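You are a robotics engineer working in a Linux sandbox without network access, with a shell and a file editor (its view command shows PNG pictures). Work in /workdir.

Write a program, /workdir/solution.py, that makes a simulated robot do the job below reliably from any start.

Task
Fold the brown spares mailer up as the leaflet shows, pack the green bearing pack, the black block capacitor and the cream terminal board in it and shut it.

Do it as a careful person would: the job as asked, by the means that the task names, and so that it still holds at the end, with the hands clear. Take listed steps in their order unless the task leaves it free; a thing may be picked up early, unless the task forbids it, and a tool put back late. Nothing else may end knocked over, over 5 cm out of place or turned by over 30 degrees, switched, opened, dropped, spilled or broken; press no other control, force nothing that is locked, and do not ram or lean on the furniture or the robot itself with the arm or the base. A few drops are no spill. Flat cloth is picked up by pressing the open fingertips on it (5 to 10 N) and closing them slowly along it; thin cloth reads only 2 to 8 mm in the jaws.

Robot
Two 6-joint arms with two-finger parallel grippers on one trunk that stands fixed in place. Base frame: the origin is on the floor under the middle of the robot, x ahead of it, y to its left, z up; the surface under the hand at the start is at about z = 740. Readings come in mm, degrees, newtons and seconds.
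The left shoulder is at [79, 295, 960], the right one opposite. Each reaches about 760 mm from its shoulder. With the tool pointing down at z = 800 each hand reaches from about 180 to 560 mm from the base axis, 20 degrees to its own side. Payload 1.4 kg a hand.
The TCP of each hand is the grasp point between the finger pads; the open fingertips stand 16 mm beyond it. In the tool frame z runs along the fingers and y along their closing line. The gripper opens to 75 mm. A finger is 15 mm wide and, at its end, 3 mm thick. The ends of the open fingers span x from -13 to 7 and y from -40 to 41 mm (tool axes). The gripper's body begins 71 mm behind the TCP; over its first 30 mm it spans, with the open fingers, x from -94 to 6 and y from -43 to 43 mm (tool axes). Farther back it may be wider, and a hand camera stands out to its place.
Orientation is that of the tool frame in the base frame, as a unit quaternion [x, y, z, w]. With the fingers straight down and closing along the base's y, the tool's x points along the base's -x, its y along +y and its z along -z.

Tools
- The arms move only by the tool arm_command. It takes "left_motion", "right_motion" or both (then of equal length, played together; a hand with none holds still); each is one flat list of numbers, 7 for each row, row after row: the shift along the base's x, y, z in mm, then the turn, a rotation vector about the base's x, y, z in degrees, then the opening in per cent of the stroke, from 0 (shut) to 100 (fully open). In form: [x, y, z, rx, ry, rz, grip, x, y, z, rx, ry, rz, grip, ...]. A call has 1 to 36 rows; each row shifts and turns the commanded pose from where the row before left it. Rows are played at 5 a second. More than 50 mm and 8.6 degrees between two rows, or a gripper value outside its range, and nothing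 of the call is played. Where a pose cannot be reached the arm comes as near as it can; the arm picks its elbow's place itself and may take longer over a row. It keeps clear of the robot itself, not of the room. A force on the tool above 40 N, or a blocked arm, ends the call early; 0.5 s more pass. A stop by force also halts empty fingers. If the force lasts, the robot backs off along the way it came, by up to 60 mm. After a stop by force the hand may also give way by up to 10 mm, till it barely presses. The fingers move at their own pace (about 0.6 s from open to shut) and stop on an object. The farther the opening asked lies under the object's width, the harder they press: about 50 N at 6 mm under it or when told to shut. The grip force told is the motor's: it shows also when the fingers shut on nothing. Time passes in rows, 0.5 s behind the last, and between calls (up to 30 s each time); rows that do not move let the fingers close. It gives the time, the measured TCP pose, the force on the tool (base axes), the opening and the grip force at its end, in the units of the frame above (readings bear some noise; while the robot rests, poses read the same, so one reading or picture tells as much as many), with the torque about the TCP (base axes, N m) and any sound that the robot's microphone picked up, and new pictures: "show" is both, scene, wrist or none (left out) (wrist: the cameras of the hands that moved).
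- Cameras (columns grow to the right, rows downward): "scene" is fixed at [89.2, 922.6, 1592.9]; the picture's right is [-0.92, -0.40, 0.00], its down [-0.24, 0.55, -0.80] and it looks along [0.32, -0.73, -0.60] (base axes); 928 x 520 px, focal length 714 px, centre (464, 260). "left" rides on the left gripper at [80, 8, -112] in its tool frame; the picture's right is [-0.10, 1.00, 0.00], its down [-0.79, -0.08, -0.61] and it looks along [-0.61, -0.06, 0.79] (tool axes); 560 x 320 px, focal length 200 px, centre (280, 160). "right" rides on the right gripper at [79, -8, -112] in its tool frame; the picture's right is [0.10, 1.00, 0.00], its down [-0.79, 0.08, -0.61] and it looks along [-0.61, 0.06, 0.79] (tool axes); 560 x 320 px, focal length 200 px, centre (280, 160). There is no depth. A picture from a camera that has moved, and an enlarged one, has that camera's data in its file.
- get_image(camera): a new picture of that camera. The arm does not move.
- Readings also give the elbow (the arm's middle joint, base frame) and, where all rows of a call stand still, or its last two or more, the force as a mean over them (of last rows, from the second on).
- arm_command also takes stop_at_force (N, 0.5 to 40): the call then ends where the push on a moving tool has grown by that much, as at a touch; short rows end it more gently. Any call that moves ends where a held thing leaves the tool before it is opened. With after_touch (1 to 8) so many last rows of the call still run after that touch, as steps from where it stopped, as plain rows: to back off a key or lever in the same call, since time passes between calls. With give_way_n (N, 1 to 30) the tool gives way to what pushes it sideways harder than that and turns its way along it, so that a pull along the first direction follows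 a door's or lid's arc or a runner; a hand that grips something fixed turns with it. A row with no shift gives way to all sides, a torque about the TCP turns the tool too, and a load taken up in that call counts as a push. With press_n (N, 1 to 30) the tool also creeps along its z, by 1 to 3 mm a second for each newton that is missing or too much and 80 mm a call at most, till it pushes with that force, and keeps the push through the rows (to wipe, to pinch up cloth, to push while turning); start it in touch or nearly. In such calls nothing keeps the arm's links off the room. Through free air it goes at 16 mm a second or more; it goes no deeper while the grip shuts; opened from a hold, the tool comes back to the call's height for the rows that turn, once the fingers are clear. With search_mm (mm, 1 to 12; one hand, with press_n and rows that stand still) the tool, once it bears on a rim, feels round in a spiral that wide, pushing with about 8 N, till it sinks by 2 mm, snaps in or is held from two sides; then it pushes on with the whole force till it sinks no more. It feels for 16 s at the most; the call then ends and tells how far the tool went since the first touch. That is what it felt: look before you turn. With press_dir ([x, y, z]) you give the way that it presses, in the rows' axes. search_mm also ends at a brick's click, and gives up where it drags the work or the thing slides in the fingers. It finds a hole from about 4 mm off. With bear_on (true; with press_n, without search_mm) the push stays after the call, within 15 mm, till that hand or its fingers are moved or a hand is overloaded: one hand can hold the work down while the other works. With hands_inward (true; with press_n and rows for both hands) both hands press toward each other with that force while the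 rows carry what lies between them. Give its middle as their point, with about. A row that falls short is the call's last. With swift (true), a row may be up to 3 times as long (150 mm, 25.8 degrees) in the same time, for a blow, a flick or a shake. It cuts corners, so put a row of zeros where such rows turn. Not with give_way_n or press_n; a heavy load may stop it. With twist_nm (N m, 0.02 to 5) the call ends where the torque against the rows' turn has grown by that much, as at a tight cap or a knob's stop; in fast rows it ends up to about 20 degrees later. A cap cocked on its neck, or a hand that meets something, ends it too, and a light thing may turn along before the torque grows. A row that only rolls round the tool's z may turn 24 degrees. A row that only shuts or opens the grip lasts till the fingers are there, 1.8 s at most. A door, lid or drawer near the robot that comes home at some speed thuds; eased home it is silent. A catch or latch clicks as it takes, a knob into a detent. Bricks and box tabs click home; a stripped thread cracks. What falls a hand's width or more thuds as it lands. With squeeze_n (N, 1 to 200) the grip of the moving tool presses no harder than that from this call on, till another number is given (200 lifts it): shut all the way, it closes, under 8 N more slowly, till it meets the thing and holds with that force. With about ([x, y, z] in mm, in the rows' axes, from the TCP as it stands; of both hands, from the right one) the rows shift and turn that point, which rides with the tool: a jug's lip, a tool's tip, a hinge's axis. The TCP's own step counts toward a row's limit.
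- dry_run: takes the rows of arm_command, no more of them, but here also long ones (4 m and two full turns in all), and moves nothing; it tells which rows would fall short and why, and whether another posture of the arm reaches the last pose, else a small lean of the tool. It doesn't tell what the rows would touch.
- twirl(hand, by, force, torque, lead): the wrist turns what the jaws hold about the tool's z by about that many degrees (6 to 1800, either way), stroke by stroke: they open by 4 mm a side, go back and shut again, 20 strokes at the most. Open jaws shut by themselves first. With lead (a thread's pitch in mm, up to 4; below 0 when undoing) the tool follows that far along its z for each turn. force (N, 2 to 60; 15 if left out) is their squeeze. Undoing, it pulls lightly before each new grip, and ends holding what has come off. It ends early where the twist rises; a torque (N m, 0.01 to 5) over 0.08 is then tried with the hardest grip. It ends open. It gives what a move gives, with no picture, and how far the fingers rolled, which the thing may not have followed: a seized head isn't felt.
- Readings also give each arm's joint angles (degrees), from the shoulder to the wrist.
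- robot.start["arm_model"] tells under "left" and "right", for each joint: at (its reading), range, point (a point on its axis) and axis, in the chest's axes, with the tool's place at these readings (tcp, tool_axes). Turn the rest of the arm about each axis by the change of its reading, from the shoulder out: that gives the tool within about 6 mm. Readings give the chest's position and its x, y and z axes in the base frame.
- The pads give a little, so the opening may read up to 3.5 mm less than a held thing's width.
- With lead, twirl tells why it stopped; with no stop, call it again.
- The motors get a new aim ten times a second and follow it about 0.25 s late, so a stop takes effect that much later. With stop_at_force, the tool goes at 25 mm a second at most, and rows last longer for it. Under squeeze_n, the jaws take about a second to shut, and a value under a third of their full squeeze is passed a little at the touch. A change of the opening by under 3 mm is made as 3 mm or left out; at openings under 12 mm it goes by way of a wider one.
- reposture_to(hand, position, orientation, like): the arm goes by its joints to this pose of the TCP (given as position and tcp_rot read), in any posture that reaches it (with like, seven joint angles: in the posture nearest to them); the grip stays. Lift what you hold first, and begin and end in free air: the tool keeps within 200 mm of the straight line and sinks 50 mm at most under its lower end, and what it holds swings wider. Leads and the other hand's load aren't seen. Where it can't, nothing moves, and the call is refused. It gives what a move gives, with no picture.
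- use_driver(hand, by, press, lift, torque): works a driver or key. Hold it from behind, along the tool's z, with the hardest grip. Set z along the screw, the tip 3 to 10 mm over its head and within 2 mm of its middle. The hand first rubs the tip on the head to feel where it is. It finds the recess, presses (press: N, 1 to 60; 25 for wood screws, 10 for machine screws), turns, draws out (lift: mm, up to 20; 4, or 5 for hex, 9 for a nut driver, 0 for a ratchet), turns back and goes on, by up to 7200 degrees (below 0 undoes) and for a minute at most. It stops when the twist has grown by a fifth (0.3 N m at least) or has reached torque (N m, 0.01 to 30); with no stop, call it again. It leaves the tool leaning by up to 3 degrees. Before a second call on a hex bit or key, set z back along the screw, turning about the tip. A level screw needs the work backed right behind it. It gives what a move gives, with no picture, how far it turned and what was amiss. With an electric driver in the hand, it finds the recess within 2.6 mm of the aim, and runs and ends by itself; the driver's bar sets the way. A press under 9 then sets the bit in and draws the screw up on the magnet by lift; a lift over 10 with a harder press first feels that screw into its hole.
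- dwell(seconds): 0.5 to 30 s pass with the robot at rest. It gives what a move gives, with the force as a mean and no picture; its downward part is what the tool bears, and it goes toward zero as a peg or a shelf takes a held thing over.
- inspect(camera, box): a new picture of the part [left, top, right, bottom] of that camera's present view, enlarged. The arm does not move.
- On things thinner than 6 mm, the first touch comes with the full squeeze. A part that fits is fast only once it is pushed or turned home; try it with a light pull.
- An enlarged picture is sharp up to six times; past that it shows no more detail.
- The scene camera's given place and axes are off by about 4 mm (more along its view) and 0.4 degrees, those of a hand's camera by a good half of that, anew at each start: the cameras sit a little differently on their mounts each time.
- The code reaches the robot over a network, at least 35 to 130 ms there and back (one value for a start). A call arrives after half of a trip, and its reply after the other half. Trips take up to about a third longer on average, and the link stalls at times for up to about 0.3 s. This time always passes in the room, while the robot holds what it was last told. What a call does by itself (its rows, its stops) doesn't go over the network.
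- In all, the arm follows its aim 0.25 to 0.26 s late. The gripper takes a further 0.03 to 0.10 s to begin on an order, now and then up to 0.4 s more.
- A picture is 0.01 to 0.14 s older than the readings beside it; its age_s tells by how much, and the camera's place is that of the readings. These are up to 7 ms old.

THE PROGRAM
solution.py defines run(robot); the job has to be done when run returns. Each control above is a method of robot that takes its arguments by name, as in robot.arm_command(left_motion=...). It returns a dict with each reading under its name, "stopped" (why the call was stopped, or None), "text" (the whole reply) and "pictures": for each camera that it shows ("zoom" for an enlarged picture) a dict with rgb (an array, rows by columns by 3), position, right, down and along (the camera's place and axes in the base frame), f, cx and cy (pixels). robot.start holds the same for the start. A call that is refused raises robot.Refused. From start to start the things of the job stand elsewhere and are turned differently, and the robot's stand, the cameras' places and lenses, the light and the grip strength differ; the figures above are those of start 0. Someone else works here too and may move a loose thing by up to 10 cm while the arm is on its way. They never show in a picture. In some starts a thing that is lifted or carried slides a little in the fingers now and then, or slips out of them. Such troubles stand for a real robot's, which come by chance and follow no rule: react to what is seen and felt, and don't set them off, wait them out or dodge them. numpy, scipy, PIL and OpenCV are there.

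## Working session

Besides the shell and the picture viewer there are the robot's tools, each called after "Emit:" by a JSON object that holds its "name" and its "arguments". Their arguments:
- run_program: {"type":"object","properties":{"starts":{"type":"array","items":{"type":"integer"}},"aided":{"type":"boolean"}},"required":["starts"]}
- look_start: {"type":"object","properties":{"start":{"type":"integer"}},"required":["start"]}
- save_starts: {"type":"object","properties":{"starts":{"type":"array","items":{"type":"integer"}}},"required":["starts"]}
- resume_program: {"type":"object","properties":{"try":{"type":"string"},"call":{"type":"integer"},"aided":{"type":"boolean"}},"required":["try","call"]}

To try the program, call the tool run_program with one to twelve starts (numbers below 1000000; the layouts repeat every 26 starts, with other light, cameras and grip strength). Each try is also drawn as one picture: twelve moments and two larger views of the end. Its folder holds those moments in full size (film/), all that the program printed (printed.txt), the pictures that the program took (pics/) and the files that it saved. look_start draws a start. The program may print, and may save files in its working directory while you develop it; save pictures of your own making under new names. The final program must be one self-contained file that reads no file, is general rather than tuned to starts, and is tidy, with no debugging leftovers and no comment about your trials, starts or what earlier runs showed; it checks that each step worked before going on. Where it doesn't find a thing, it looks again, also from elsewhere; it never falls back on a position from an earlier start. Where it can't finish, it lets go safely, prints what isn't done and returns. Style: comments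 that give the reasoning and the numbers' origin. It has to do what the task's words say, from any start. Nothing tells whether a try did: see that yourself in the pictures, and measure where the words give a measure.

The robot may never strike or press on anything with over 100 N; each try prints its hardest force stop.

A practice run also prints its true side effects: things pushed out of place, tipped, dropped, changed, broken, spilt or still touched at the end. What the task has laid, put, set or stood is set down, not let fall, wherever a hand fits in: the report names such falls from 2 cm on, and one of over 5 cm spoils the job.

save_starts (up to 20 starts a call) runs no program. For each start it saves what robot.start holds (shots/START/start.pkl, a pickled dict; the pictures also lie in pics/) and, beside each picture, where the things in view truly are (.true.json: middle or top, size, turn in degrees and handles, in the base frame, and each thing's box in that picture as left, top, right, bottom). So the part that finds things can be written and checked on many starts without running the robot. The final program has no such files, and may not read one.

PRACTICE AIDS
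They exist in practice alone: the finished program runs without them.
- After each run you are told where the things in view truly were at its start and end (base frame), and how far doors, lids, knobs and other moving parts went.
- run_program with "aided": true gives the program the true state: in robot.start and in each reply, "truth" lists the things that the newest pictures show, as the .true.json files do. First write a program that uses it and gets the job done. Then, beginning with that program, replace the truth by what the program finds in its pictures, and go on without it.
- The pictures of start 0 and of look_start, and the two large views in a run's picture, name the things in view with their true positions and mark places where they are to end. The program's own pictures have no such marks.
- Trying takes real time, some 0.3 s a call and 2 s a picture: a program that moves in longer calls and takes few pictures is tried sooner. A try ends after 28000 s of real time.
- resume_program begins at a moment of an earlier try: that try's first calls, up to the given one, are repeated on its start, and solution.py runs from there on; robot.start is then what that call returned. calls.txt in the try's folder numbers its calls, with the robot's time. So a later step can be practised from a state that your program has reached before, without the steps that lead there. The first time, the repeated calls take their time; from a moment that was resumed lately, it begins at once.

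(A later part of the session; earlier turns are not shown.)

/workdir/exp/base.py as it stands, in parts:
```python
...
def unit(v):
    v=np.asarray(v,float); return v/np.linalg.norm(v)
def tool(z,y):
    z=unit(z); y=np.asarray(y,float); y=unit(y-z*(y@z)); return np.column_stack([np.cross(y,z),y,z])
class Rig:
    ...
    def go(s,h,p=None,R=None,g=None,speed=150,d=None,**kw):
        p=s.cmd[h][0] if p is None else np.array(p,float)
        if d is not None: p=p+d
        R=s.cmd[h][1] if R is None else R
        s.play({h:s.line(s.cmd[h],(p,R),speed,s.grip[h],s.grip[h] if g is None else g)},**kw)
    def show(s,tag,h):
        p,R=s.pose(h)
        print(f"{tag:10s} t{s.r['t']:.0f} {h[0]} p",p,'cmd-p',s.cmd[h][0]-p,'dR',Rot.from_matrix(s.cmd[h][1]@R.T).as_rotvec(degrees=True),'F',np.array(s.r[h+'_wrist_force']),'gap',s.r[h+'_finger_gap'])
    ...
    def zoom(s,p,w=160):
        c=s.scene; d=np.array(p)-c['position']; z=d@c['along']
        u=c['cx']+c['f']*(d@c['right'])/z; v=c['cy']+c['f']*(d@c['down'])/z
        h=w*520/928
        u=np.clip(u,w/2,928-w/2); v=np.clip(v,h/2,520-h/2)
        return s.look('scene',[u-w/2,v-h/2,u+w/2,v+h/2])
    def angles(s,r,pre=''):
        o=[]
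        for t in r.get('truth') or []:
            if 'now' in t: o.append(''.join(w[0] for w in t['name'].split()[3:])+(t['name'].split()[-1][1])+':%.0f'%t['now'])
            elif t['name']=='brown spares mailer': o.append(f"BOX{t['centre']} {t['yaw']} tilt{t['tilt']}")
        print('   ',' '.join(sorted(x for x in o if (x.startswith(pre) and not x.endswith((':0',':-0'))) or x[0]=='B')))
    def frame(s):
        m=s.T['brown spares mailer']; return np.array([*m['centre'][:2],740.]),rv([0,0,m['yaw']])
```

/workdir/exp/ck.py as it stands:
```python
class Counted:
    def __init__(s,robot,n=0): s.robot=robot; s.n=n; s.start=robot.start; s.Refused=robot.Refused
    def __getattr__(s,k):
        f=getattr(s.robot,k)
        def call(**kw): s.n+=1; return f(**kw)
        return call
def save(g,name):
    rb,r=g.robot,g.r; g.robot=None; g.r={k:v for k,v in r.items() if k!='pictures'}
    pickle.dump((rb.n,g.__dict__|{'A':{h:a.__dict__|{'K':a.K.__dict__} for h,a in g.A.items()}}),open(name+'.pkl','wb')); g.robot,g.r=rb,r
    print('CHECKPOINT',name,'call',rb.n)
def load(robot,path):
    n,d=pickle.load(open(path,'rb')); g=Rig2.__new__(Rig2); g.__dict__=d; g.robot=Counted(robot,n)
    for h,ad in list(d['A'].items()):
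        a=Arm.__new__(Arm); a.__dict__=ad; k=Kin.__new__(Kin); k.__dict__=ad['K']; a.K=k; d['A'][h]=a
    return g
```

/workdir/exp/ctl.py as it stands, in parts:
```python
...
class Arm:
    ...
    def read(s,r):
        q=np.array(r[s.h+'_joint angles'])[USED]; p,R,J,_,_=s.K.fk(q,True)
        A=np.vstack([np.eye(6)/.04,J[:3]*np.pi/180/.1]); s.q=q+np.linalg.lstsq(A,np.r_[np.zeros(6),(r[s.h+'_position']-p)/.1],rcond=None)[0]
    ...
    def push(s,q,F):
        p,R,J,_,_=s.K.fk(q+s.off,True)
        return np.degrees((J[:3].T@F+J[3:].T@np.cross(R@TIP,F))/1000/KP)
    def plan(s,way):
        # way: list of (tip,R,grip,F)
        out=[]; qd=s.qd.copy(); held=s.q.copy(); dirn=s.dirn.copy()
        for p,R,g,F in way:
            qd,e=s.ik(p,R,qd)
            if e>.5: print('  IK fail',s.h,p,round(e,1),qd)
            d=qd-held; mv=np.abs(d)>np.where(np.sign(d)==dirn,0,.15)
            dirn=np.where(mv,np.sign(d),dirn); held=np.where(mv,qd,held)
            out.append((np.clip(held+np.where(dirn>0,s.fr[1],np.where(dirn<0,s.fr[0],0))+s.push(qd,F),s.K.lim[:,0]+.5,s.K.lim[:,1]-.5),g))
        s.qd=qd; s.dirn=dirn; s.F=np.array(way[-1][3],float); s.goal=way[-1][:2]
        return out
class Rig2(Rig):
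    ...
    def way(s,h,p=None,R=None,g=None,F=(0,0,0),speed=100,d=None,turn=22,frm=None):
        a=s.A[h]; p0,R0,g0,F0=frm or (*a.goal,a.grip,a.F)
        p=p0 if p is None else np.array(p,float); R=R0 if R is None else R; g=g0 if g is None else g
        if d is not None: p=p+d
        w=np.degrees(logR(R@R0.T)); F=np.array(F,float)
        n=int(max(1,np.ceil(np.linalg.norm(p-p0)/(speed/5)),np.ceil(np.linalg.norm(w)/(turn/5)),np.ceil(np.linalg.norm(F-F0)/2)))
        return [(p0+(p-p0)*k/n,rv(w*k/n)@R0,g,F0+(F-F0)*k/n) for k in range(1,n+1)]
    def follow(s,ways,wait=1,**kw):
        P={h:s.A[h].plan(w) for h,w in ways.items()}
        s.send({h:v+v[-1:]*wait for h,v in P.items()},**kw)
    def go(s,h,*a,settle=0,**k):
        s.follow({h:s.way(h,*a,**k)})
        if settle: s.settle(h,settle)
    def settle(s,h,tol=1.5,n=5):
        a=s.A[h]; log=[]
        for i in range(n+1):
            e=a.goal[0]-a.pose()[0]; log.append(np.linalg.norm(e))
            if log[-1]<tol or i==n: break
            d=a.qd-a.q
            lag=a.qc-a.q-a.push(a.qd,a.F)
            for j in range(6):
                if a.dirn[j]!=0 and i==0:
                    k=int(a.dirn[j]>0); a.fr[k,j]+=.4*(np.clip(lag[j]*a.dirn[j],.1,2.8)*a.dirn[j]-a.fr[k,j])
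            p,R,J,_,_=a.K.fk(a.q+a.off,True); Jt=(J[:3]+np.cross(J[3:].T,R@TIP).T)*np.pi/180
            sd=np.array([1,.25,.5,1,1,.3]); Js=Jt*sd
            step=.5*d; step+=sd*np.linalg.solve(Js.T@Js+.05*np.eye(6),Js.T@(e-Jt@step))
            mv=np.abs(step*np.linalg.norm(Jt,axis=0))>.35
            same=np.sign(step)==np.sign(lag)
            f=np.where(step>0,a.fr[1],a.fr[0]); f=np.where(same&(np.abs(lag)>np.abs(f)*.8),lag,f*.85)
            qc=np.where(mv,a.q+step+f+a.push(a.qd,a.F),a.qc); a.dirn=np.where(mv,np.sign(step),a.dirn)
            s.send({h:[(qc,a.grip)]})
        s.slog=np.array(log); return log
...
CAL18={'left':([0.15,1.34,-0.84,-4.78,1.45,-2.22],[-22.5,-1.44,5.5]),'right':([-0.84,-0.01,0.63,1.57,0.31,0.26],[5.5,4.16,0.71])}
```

Emit:
{"name": "run_program", "arguments": {"starts": [18], "aided": true}}

```text
start 18: the program ran to its end; ended at 115 s after 49 calls; force stops 0; side effects: sp box is still touched; picture: runs/010_start18/film.png
truly, at the start (base frame, mm): brown spares mailer middle [469.0, -72.0, 741.0], turned -87.0 degrees; green bearing pack middle [523.0, 262.0, 749.0], turned -70.0 degrees; brown spares mailer inside top [473.0, -72.0, 743.0], turned -87.0 degrees; black block capacitor middle [696.0, 104.0, 750.0], turned 13.0 degrees; cream terminal board middle [407.0, -386.0, 751.0], turned -152.0 degrees; brown spares mailer right front ear middle [391.0, -186.0, 741.0], turned to -0.0 degrees (shut 90.0, open 0.0); brown spares mailer front wall middle [384.0, -76.0, 741.0], turned to 0.0 degrees (shut 90.0, open 0.0); brown spares mailer right outer wall middle [475.0, -189.0, 741.0], turned to -0.0 degrees (shut 90.0, open 0.0); brown spares mailer left front ear middle [380.0, 33.0, 741.0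], turned to -0.0 degrees (shut 90.0, open 0.0); brown spares mailer right wall top middle [477.0, -222.0, 741.0], turned to 0.0 degrees (shut 90.0, open 0.0); brown spares mailer right inner wall middle [478.0, -254.0, 741.0], turned to 0.0 degrees (shut 90.0, open 0.0); brown spares mailer left outer wall middle [463.0, 45.0, 741.0], turned to -0.0 degrees (shut 90.0, open 0.0); brown spares mailer right back ear middle [559.0, -178.0, 741.0], turned to 0.0 degrees (shut 90.0, open 0.0); brown spares mailer back wall middle [555.0, -68.0, 741.0], turned to -0.0 degrees (shut 90.0, open 0.0); brown spares mailer left wall top middle [462.0, 78.0, 741.0], turned to 0.0 degrees (shut 90.0, open 0.0); brown spares mailer left inner wall middle [460.0, 109.0, 741.0], turned to 0.0 degrees (shut 90.0, open 0.0)
truly, at the end (base frame, mm): brown spares mailer middle [470.0, -73.0, 741.0], turned -87.0 degrees; green bearing pack middle [523.0, 262.0, 749.0], turned -70.0 degrees; brown spares mailer inside top [474.0, -73.0, 743.0], turned -87.0 degrees; black block capacitor middle [696.0, 104.0, 750.0], turned 13.0 degrees; cream terminal board middle [407.0, -386.0, 751.0], turned -152.0 degrees; brown spares mailer right inner wall middle [479.0, -254.0, 742.0], turned to -0.3 degrees (shut 90.0, open 0.0); brown spares mailer left outer wall middle [464.0, 45.0, 742.0], turned to 0.0 degrees (shut 90.0, open 0.0); brown spares mailer right wall top middle [477.0, -222.0, 742.0], turned to -0.5 degrees (shut 90.0, open 0.0); brown spares mailer left wall top middle [462.0, 77.0, 742.0], turned to -0.0 degrees (shut 90.0, open 0.0); brown spares mailer left front ear middle [380.0, 33.0, 742.0], turned to 0.0 degrees (shut 90.0, open 0.0); brown spares mailer right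 outer wall middle [475.0, -190.0, 742.0], turned to 0.7 degrees (shut 90.0, open 0.0); brown spares mailer front wall middle [385.0, -77.0, 742.0], turned to 0.0 degrees (shut 90.0, open 0.0); brown spares mailer left back ear middle [548.0, 41.0, 742.0], turned to 0.0 degrees (shut 90.0, open 0.0); brown spares mailer back wall middle [555.0, -69.0, 741.0], turned to 0.0 degrees (shut 90.0, open 0.0); brown spares mailer left inner wall middle [461.0, 109.0, 742.0], turned to -0.0 degrees (shut 90.0, open 0.0); brown spares mailer right back ear middle [559.0, -178.0, 742.0], turned to -0.0 degrees (shut 90.0, open 0.0)
truly, parts that move: brown spares mailer right front ear turns from 90 (shut) to 0 (open) degrees: -0 at the start, -0 to -0 on the way, -0 at the end; brown spares mailer front wall turns from 90 (shut) to 0 (open) degrees: 0 at the start, 0 to 0 on the way, 0 at the end; brown spares mailer right outer wall turns from 90 (shut) to 0 (open) degrees: -0 at the start, -0 to 6.8 on the way, 0.7 at the end; brown spares mailer left front ear turns from 90 (shut) to 0 (open) degrees: -0 at the start, -0 to -0 on the way, 0 at the end; brown spares mailer right wall top turns from 90 (shut) to 0 (open) degrees: 0 at the start, -0.5 to 6.2 on the way, -0.5 at the end; brown spares mailer right inner wall turns from 90 (shut) to 0 (open) degrees: 0 at the start, -0.3 to 5.6 on the way, -0.3 at the end; brown spares mailer left outer wall turns from 90 (shut) to 0 (open) degrees: -0 at the start, -0 to -0 on the way, 0 at the end; brown spares mailer right back ear turns from 90 (shut) to 0 (open) degrees: 0 at the start, 0 to 0 on the way, -0 at the end
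touch    t18 r tip [220.8  -0.4  -1.9] err [-1.2 -0.4 -0.9] lag [ 0.3  2.2  1.2 -1.8 -0.5  0.4] F [0.8 1.6 6.8] gap 0.0
slide    t20 r tip [218.9  -0.6  -1.9] err [ 7.9 -0.6 -0.9] lag [ 1.3  2.2  1.3 -2.  -2.8  1.5] F [ 4.2 -1.2  7.9] gap 0.0
slide    t21 r tip [218.1  -0.4  -1.3] err [ 7.1 -0.4 -0.3] lag [ 1.9  1.5  0.9 -1.2 -6.2  2. ] F [7.  1.1 4.9] gap 0.0
CHECKPOINT edge call 8
z10      t23 r tip [209.2  -0.5  10.2] err [-0.8 -0.5  0.2] lag [ 1.5 -1.5 -0.7  0.7 -4.7  1.5] F [ 4.6  0.6 -3. ] gap 0.0
    BOX[469.0, -72.0, 741.0] -87.0 tilt0 riwa:2 rowa:2 rwto:2
z30      t25 r tip [206.   -0.5  26.9] err [-0.  -0.5 -3.1] lag [ 1.6 -1.8 -0.5  0.7 -3.2  1.5] F [ 4.4  0.7 -3.5] gap 0.0
    BOX[469.0, -72.0, 741.0] -87.0 tilt0 riwa:6 rowa:7 rwto:6
z55      t27 r tip [176.6  -2.7  48.9] err [-18.4  -2.7  -6.1] lag [ 0.2 -2.1 -0.6  0.4 -0.4  0.6] F [ 1.2  0.8 -4. ] gap 0.0
    BOX[469.0, -72.0, 741.0] -87.0 tilt0 rowa:1
z80      t30 r tip [161.6  -2.1  72. ] err [-15.4  -2.1  -8. ] lag [ 0.5 -1.9 -0.8  0.6  0.1  0.6] F [ 0.4  0.4 -3.5] gap 0.0
    BOX[469.0, -72.0, 741.0] -87.0 tilt0 rowa:1
down     t33 r tip [173.1   1.8  39.7] err [-1.9  1.8 -0.3] lag [ 0.1  0.8  1.2 -1.   0.7  0.5] F [ 0.4 -0.4  3.7] gap 0.0
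    BOX[469.0, -72.0, 741.0] -87.0 tilt0 rowa:1
    BOX[469.0, -72.0, 741.0] -87.0 tilt0 rowa:1
    BOX[469.0, -72.0, 741.0] -87.0 tilt0 rowa:1
CHECKPOINT up call 22
push     t55 r tip [90.6  0.2 37.9] err [-0.4  0.2 -2.1] lag [ 0.2 -1.8  0.8 -0.7 -0.9  0.7] F [ 1.7  8.9 -2.6] gap 0.0
    BOX[469.0, -72.0, 741.0] -87.0 tilt0 rowa:1
    BOX[469.0, -72.0, 741.0] -87.0 tilt0 rowa:1
    BOX[469.0, -72.0, 741.0] -87.0 tilt0 rowa:1
push     t78 r tip [76.8 -0.5 37. ] err [-0.2 -0.5 -3. ] lag [ 0.3 -1.5 -0.1  0.2 -0.7  0.5] F [ 0.3  1.6 -2.6] gap 0.0
    BOX[469.0, -73.0, 741.0] -87.0 tilt0 rowa:1
    BOX[469.0, -73.0, 741.0] -87.0 tilt0 rowa:1
    BOX[470.0, -73.0, 741.0] -87.0 tilt0 rowa:1
push     t101 r tip [64.5 -1.1 32.2] err [ 0.6 -0.2 -2.8] lag [ 0.5 -2.   0.6 -0.6 -0.6  0.9] F [ 0.8  9.6 -3.3] gap 0.0
    BOX[470.0, -73.0, 741.0] -87.0 tilt0 rowa:1
    BOX[470.0, -73.0, 741.0] -87.0 tilt0 rowa:1
    BOX[470.0, -73.0, 741.0] -87.0 tilt0 rowa:1
```

```bash
cd /workdir; python3 - <<'E'
s=open('/workdir/exp/ctl.py').read()
s=s.replace("def plan(s,way):","def plan(s,way,soft=False):")
s=s.replace("""            out.append((np.clip(held+np.where(dirn>0,s.fr[1],np.where(dirn<0,s.fr[0],0))+s.push(qd,F)""","""            ff=np.where(dirn>0,s.fr[1],np.where(dirn<0,s.fr[0],0))
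            if soft:
                v=(qd-prev)*np.array([450,450,350,245,185,45.]); v=v/max(1e-6,np.abs(v).max())*(np.abs(v).max()>3)
                ff=s.fr.mean(0)+(s.fr[1]-s.fr[0])/2*np.tanh(3*v); held=qd; prev=qd
            out.append((np.clip(held+ff+s.push(qd,F)""")
s=s.replace("out=[]; qd=s.qd.copy();","out=[]; qd=s.qd.copy(); prev=qd;")
s=s.replace("def follow(s,ways,wait=1,**kw):\n        P={h:s.A[h].plan(w)","def follow(s,ways,wait=1,soft=False,**kw):\n        P={h:s.A[h].plan(w,soft)")
s=s.replace("def go(s,h,*a,settle=0,**k):\n        s.follow({h:s.way(h,*a,**k)})","def go(s,h,*a,settle=0,soft=False,**k):\n        s.follow({h:s.way(h,*a,**k)},soft=soft)")
s=s.replace("    def settle(","""    def path(s,h,pts,soft=False,**k):
        w=[]
        for d in pts: w+=s.way(h,frm=w[-1] if w else None,**(k|d))
        s.follow({h:w},soft=soft)
    def settle(""")
open('/workdir/exp/ctl.py','w').write(s)
E
cat > exp/e5.py <<'E'
def run(robot):
    g=Rig2(Counted(robot),CAL18)
    c,B=g.frame(); W=lambda x,y,z: c+B@[x,y,z]
    ex,ey,ez=B.T
    RL=tool(-ez+0.6*ex+0.3*ey,-ex+0.7*ey)
    g.go('left',W(-60,0,150),RL,0)
    g.go('left',W(-40,0,15),speed=80); g.go('left',W(-40,0,3),F=(0,0,-12),speed=30)
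    save(g,'hold')
    def L(): g.angles(g.zoom(W(140,0,50),250),'r')
    for tilt,f,gr in ((0,8,0),(20,8,0),(40,8,0),(30,5,0),(40,7,40)):
        print('VARIANT',tilt,f,gr)
        RR=tool(-ez-np.tan(np.radians(tilt))*ex,-ex); o=RR[:,1]*gr*.375
        g.go('right',W(240,0,60),RR,gr)
        g.go('right',W(220,0,12)+o,speed=60)
        g.go('right',W(218,0,-2)+o,F=-2*ez,speed=20); g.show('touch','right')
        g.path('right',[dict(p=W(208,0,-2)+o,F=-2*ex-2*ez),dict(p=W(210,0,-1)+o,F=-f*ex-1.5*ez)],speed=20,soft=True); g.show('slide','right')
        for pts in (((210,10),(206,30)),((200,45),(193,57))):
            g.path('right',[dict(p=W(x,0,z)+o,F=-f*B@unit([x-95,0,z*.6])) for x,z in pts],speed=25,soft=True); g.show('lift','right');L()
        g.path('right',[dict(p=W(x,0,z)+o,F=-f*.5*B@unit([x-95,0,z*.6])) for x,z in ((206,30),(210,10))]+[dict(p=W(240,0,10)+o)],speed=40); L()
E
cat exp/base.py exp/kin.py exp/ctl.py exp/ck.py exp/e5.py > solution.py
```

```text
(no output)
```

Emit:
{"name": "run_program", "arguments": {"starts": [18], "aided": true}}

```text
start 18: the program ran to its end; ended at 91 s after 53 calls; force stops 0; side effects: sp box is still touched; picture: runs/011_start18/film.png
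truly, at the start (base frame, mm): brown spares mailer middle [469.0, -72.0, 741.0], turned -87.0 degrees; green bearing pack middle [523.0, 262.0, 749.0], turned -70.0 degrees; brown spares mailer inside top [473.0, -72.0, 743.0], turned -87.0 degrees; black block capacitor middle [696.0, 104.0, 750.0], turned 13.0 degrees; cream terminal board middle [407.0, -386.0, 751.0], turned -152.0 degrees; brown spares mailer right front ear middle [391.0, -186.0, 741.0], turned to -0.0 degrees (shut 90.0, open 0.0); brown spares mailer front wall middle [384.0, -76.0, 741.0], turned to 0.0 degrees (shut 90.0, open 0.0); brown spares mailer right outer wall middle [475.0, -189.0, 741.0], turned to -0.0 degrees (shut 90.0, open 0.0); brown spares mailer left front ear middle [380.0, 33.0, 741.0], turned to -0.0 degrees (shut 90.0, open 0.0); brown spares mailer right wall top middle [477.0, -222.0, 741.0], turned to 0.0 degrees (shut 90.0, open 0.0); brown spares mailer right inner wall middle [478.0, -254.0, 741.0], turned to 0.0 degrees (shut 90.0, open 0.0); brown spares mailer left outer wall middle [463.0, 45.0, 741.0], turned to -0.0 degrees (shut 90.0, open 0.0); brown spares mailer right back ear middle [559.0, -178.0, 741.0], turned to 0.0 degrees (shut 90.0, open 0.0); brown spares mailer back wall middle [555.0, -68.0, 741.0], turned to -0.0 degrees (shut 90.0, open 0.0); brown spares mailer left wall top middle [462.0, 78.0, 741.0], turned to 0.0 degrees (shut 90.0, open 0.0); brown spares mailer left inner wall middle [460.0, 109.0, 741.0], turned to 0.0 degrees (shut 90.0, open 0.0)
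truly, at the end (base frame, mm): brown spares mailer middle [469.0, -72.0, 741.0], turned -87.0 degrees; green bearing pack middle [523.0, 262.0, 749.0], turned -70.0 degrees; brown spares mailer inside top [473.0, -72.0, 743.0], turned -87.0 degrees; black block capacitor middle [696.0, 104.0, 750.0], turned 13.0 degrees; cream terminal board middle [407.0, -386.0, 751.0], turned -152.0 degrees; brown spares mailer right inner wall middle [478.0, -250.0, 758.0], turned to 3.4 degrees (shut 90.0, open 0.0); brown spares mailer left outer wall middle [464.0, 45.0, 742.0], turned to 0.0 degrees (shut 90.0, open 0.0); brown spares mailer right wall top middle [477.0, -222.0, 744.0], turned to 23.6 degrees (shut 90.0, open 0.0); brown spares mailer left wall top middle [462.0, 77.0, 742.0], turned to -0.0 degrees (shut 90.0, open 0.0); brown spares mailer left front ear middle [380.0, 33.0, 742.0], turned to 0.0 degrees (shut 90.0, open 0.0); brown spares mailer front wall middle [384.0, -77.0, 742.0], turned to 0.0 degrees (shut 90.0, open 0.0); brown spares mailer left back ear middle [548.0, 41.0, 742.0], turned to 0.0 degrees (shut 90.0, open 0.0); brown spares mailer back wall middle [555.0, -68.0, 741.0], turned to 0.0 degrees (shut 90.0, open 0.0); brown spares mailer right outer wall middle [475.0, -190.0, 742.0], turned to 0.6 degrees (shut 90.0, open 0.0); brown spares mailer left inner wall middle [460.0, 109.0, 742.0], turned to -0.0 degrees (shut 90.0, open 0.0); brown spares mailer right back ear middle [559.0, -178.0, 742.0], turned to -0.0 degrees (shut 90.0, open 0.0)
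truly, parts that move: brown spares mailer right front ear turns from 90 (shut) to 0 (open) degrees: -0 at the start, -0 to -0 on the way, -0 at the end; brown spares mailer front wall turns from 90 (shut) to 0 (open) degrees: 0 at the start, 0 to 0 on the way, 0 at the end; brown spares mailer right outer wall turns from 90 (shut) to 0 (open) degrees: -0 at the start, -0 to 16.1 on the way, 0.6 at the end; brown spares mailer left front ear turns from 90 (shut) to 0 (open) degrees: -0 at the start, -0 to -0 on the way, 0 at the end; brown spares mailer right wall top turns from 90 (shut) to 0 (open) degrees: 0 at the start, 0 to 55.7 on the way, 23.6 at the end; brown spares mailer right inner wall turns from 90 (shut) to 0 (open) degrees: 0 at the start, 0 to 16.5 on the way, 3.4 at the end; brown spares mailer left outer wall turns from 90 (shut) to 0 (open) degrees: -0 at the start, -0 to -0 on the way, 0 at the end; brown spares mailer right back ear turns from 90 (shut) to 0 (open) degrees: 0 at the start, 0 to 0 on the way, -0 at the end
-30.   -2.1   3.3] lag [ 0.9 -1.6 -0.1  1.4 -1.8  0.5] F [ 2.4  1.  -3.2] gap 0.0
    BOX[469.0, -72.0, 741.0] -87.0 tilt0 riwa:10 rowa:2 rwto:46
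lift     t42 r tip [161.6  -2.7  54.3] err [-31.4  -2.7  -2.7] lag [ 0.6 -1.9 -0.3  1.5 -1.   0.5] F [ 1.3  0.4 -4.4] gap 0.0
    BOX[469.0, -72.0, 741.0] -87.0 tilt0 riwa:11 rowa:13 rwto:49
    BOX[469.0, -72.0, 741.0] -87.0 tilt0 riwa:4 rwto:25
VARIANT 40 8 0
touch    t51 r tip [219.1   1.2  -0.5] err [1.1 1.2 1.5] lag [ 0.3  1.7  1.4 -2.3  0.2  0.6] F [ 0.5 -3.9  5.9] gap 0.0
slide    t53 r tip [185.9  -3.6   8.4] err [-24.1  -3.6   9.4] lag [ 0.4  1.3 -0.4  0.8 -1.5  0.4] F [-0.4 -6.   1.6] gap 0.0
lift     t55 r tip [177.3  -7.1  32.8] err [-28.7  -7.1   2.8] lag [ 0.5 -2.3  0.7  0.5 -0.9  0.5] F [ 3.8  6.7 -3.8] gap 0.0
    BOX[469.0, -72.0, 741.0] -87.0 tilt0 riwa:6 rowa:7 rwto:34
lift     t58 r tip [165.4  -6.2  56.3] err [-27.6  -6.2  -0.7] lag [ 0.5 -2.   0.5  0.4 -0.3  0.5] F [ 4.7  9.8 -3.6] gap 0.0
    BOX[469.0, -72.0, 741.0] -87.0 tilt0 riwa:8 rowa:16 rwto:41
    BOX[469.0, -72.0, 741.0] -87.0 tilt0 riwa:4 rowa:3 rwto:25
VARIANT 30 5 0
touch    t66 r tip [218.1   1.   -1.1] err [0.1 1.  0.9] lag [ 0.2  1.6  1.5 -2.1  0.1  0.6] F [2.2 1.2 5.2] gap 0.0
slide    t68 r tip [194.2  -2.2   6.7] err [-15.8  -2.2   7.7] lag [ 0.1  1.  -0.2  0.  -1.1  0.5] F [ -2.  -10.1   2.1] gap 0.0
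lift     t70 r tip [186.9  -4.4  32. ] err [-19.1  -4.4   2. ] lag [ 0.4 -1.9  0.2  0.5 -1.   0.6] F [ 2.8  4.9 -4.4] gap 0.0
    BOX[469.0, -72.0, 741.0] -87.0 tilt0 riwa:5 rowa:8 rwto:31
lift     t73 r tip [174.8  -4.7  54.7] err [-18.2  -4.7  -2.3] lag [ 0.5 -2.2  0.4  0.3 -0.5  0.8] F [ 1.6  6.1 -2.9] gap 0.0
    BOX[469.0, -72.0, 741.0] -87.0 tilt0 riwa:8 rowa:13 rwto:39
    BOX[469.0, -72.0, 741.0] -87.0 tilt0 riwa:4 rwto:25
VARIANT 40 7 40
touch    t81 r tip [207.2   4.1   9.6] err [0.6 4.1 2. ] lag [ 0.2  1.8  1.6 -1.9  0.2  0.7] F [ 0.2 -2.   5.6] gap 29.7
slide    t83 r tip [177.4  -4.5  18.3] err [-21.1  -4.5   9.7] lag [ 0.3  1.3 -0.4  0.1 -1.2  0.6] F [-3.7 -9.7  1.5] gap 30.1
lift     t86 r tip [167.4  -8.2  43.5] err [-27.1  -8.2   3.9] lag [ 0.2 -1.9  0.   0.3 -0.8  0.6] F [ 0.9  2.6 -3.7] gap 30.1
    BOX[469.0, -72.0, 741.0] -87.0 tilt0 riwa:4 rowa:7 rwto:29
lift     t88 r tip [157.9  -4.4  65.5] err [-23.6  -4.4  -1.2] lag [ 0.5 -2.2  0.8  0.3 -0.2  0.7] F [ 4.1  9.6 -4.2] gap 30.1
    BOX[469.0, -72.0, 741.0] -87.0 tilt0 riwa:7 rowa:16 rwto:37
    BOX[469.0, -72.0, 741.0] -87.0 tilt0 riwa:3 rowa:1 rwto:24
```

```bash
cd /workdir; ls; ls exp runs; cat runs/011_start18/printed.txt | head -120
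```

```text
exp
m.py
pics
runs
shots
solution.py
start0
tmp
exp:
base.py
ck.py
ctl.py
e1.py
e2.py
e3.py
e4.py
e5.py
flat.py
kin.py

runs:
003_start0
004_start21
005_start18
006_start18
007_start18
008_start18
009_start18
010_start18
011_start18
CHECKPOINT hold call 3
VARIANT 0 8 0
touch    t19 r tip [220.1  -0.1  -1.5] err [ 2.1 -0.1  0.5] lag [ 0.5  2.   0.6 -1.1  0.6  0.8] F [0.9 3.4 5.3] gap 0.0
slide    t21 r tip [208.4  -0.1   1. ] err [-1.6 -0.1  2. ] lag [ 1.8 -0.6 -0.2  0.2 -8.4  2.1] F [ 6.2 -5.2 -1.1] gap 0.0
lift     t24 r tip [203.3  -0.1  28.6] err [-2.7 -0.1 -1.4] lag [ 2.4 -1.2 -0.8  1.  -7.7  2.3] F [ 8.1  0.8 -2.1] gap 0.0
    BOX[469.0, -72.0, 741.0] -87.0 tilt0 riwa:10 rowa:4 rwto:10
lift     t26 r tip [169.3   1.1  59.5] err [-23.7   1.1   2.5] lag [ 1.2 -0.7 -0.1 -0.2 -3.6  1.5] F [ 3.7  0.1 -0.2] gap 0.0
    BOX[469.0, -72.0, 741.0] -87.0 tilt0 riwa:16 rwto:56
    BOX[469.0, -72.0, 741.0] -87.0 tilt0 riwa:1 rwto:18
VARIANT 20 8 0
touch    t34 r tip [220.8  -0.4  -1.3] err [ 2.8 -0.4  0.7] lag [ 0.5  2.   0.7 -1.5  1.   0.6] F [ 1.1 -1.3  6.1] gap 0.0
slide    t37 r tip [203.    0.1   5.2] err [-7.   0.1  6.2] lag [ 1.6  0.2  0.5  0.6 -6.1  1.4] F [6.4 2.1 0.3] gap 0.0
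lift     t39 r tip [176.   -2.1  33.3] err [-30.   -2.1   3.3] lag [ 0.9 -1.6 -0.1  1.4 -1.8  0.5] F [ 2.4  1.  -3.2] gap 0.0
    BOX[469.0, -72.0, 741.0] -87.0 tilt0 riwa:10 rowa:2 rwto:46
lift     t42 r tip [161.6  -2.7  54.3] err [-31.4  -2.7  -2.7] lag [ 0.6 -1.9 -0.3  1.5 -1.   0.5] F [ 1.3  0.4 -4.4] gap 0.0
    BOX[469.0, -72.0, 741.0] -87.0 tilt0 riwa:11 rowa:13 rwto:49
    BOX[469.0, -72.0, 741.0] -87.0 tilt0 riwa:4 rwto:25
VARIANT 40 8 0
touch    t51 r tip [219.1   1.2  -0.5] err [1.1 1.2 1.5] lag [ 0.3  1.7  1.4 -2.3  0.2  0.6] F [ 0.5 -3.9  5.9] gap 0.0
slide    t53 r tip [185.9  -3.6   8.4] err [-24.1  -3.6   9.4] lag [ 0.4  1.3 -0.4  0.8 -1.5  0.4] F [-0.4 -6.   1.6] gap 0.0
lift     t55 r tip [177.3  -7.1  32.8] err [-28.7  -7.1   2.8] lag [ 0.5 -2.3  0.7  0.5 -0.9  0.5] F [ 3.8  6.7 -3.8] gap 0.0
    BOX[469.0, -72.0, 741.0] -87.0 tilt0 riwa:6 rowa:7 rwto:34
lift     t58 r tip [165.4  -6.2  56.3] err [-27.6  -6.2  -0.7] lag [ 0.5 -2.   0.5  0.4 -0.3  0.5] F [ 4.7  9.8 -3.6] gap 0.0
    BOX[469.0, -72.0, 741.0] -87.0 tilt0 riwa:8 rowa:16 rwto:41
    BOX[469.0, -72.0, 741.0] -87.0 tilt0 riwa:4 rowa:3 rwto:25
VARIANT 30 5 0
touch    t66 r tip [218.1   1.   -1.1] err [0.1 1.  0.9] lag [ 0.2  1.6  1.5 -2.1  0.1  0.6] F [2.2 1.2 5.2] gap 0.0
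slide    t68 r tip [194.2  -2.2   6.7] err [-15.8  -2.2   7.7] lag [ 0.1  1.  -0.2  0.  -1.1  0.5] F [ -2.  -10.1   2.1] gap 0.0
lift     t70 r tip [186.9  -4.4  32. ] err [-19.1  -4.4   2. ] lag [ 0.4 -1.9  0.2  0.5 -1.   0.6] F [ 2.8  4.9 -4.4] gap 0.0
    BOX[469.0, -72.0, 741.0] -87.0 tilt0 riwa:5 rowa:8 rwto:31
lift     t73 r tip [174.8  -4.7  54.7] err [-18.2  -4.7  -2.3] lag [ 0.5 -2.2  0.4  0.3 -0.5  0.8] F [ 1.6  6.1 -2.9] gap 0.0
    BOX[469.0, -72.0, 741.0] -87.0 tilt0 riwa:8 rowa:13 rwto:39
    BOX[469.0, -72.0, 741.0] -87.0 tilt0 riwa:4 rwto:25
VARIANT 40 7 40
touch    t81 r tip [207.2   4.1   9.6] err [0.6 4.1 2. ] lag [ 0.2  1.8  1.6 -1.9  0.2  0.7] F [ 0.2 -2.   5.6] gap 29.7
slide    t83 r tip [177.4  -4.5  18.3] err [-21.1  -4.5   9.7] lag [ 0.3  1.3 -0.4  0.1 -1.2  0.6] F [-3.7 -9.7  1.5] gap 30.1
lift     t86 r tip [167.4  -8.2  43.5] err [-27.1  -8.2   3.9] lag [ 0.2 -1.9  0.   0.3 -0.8  0.6] F [ 0.9  2.6 -3.7] gap 30.1
    BOX[469.0, -72.0, 741.0] -87.0 tilt0 riwa:4 rowa:7 rwto:29
lift     t88 r tip [157.9  -4.4  65.5] err [-23.6  -4.4  -1.2] lag [ 0.5 -2.2  0.8  0.3 -0.2  0.7] F [ 4.1  9.6 -4.2] gap 30.1
    BOX[469.0, -72.0, 741.0] -87.0 tilt0 riwa:7 rowa:16 rwto:37
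    BOX[469.0, -72.0, 741.0] -87.0 tilt0 riwa:3 rowa:1 rwto:24
```

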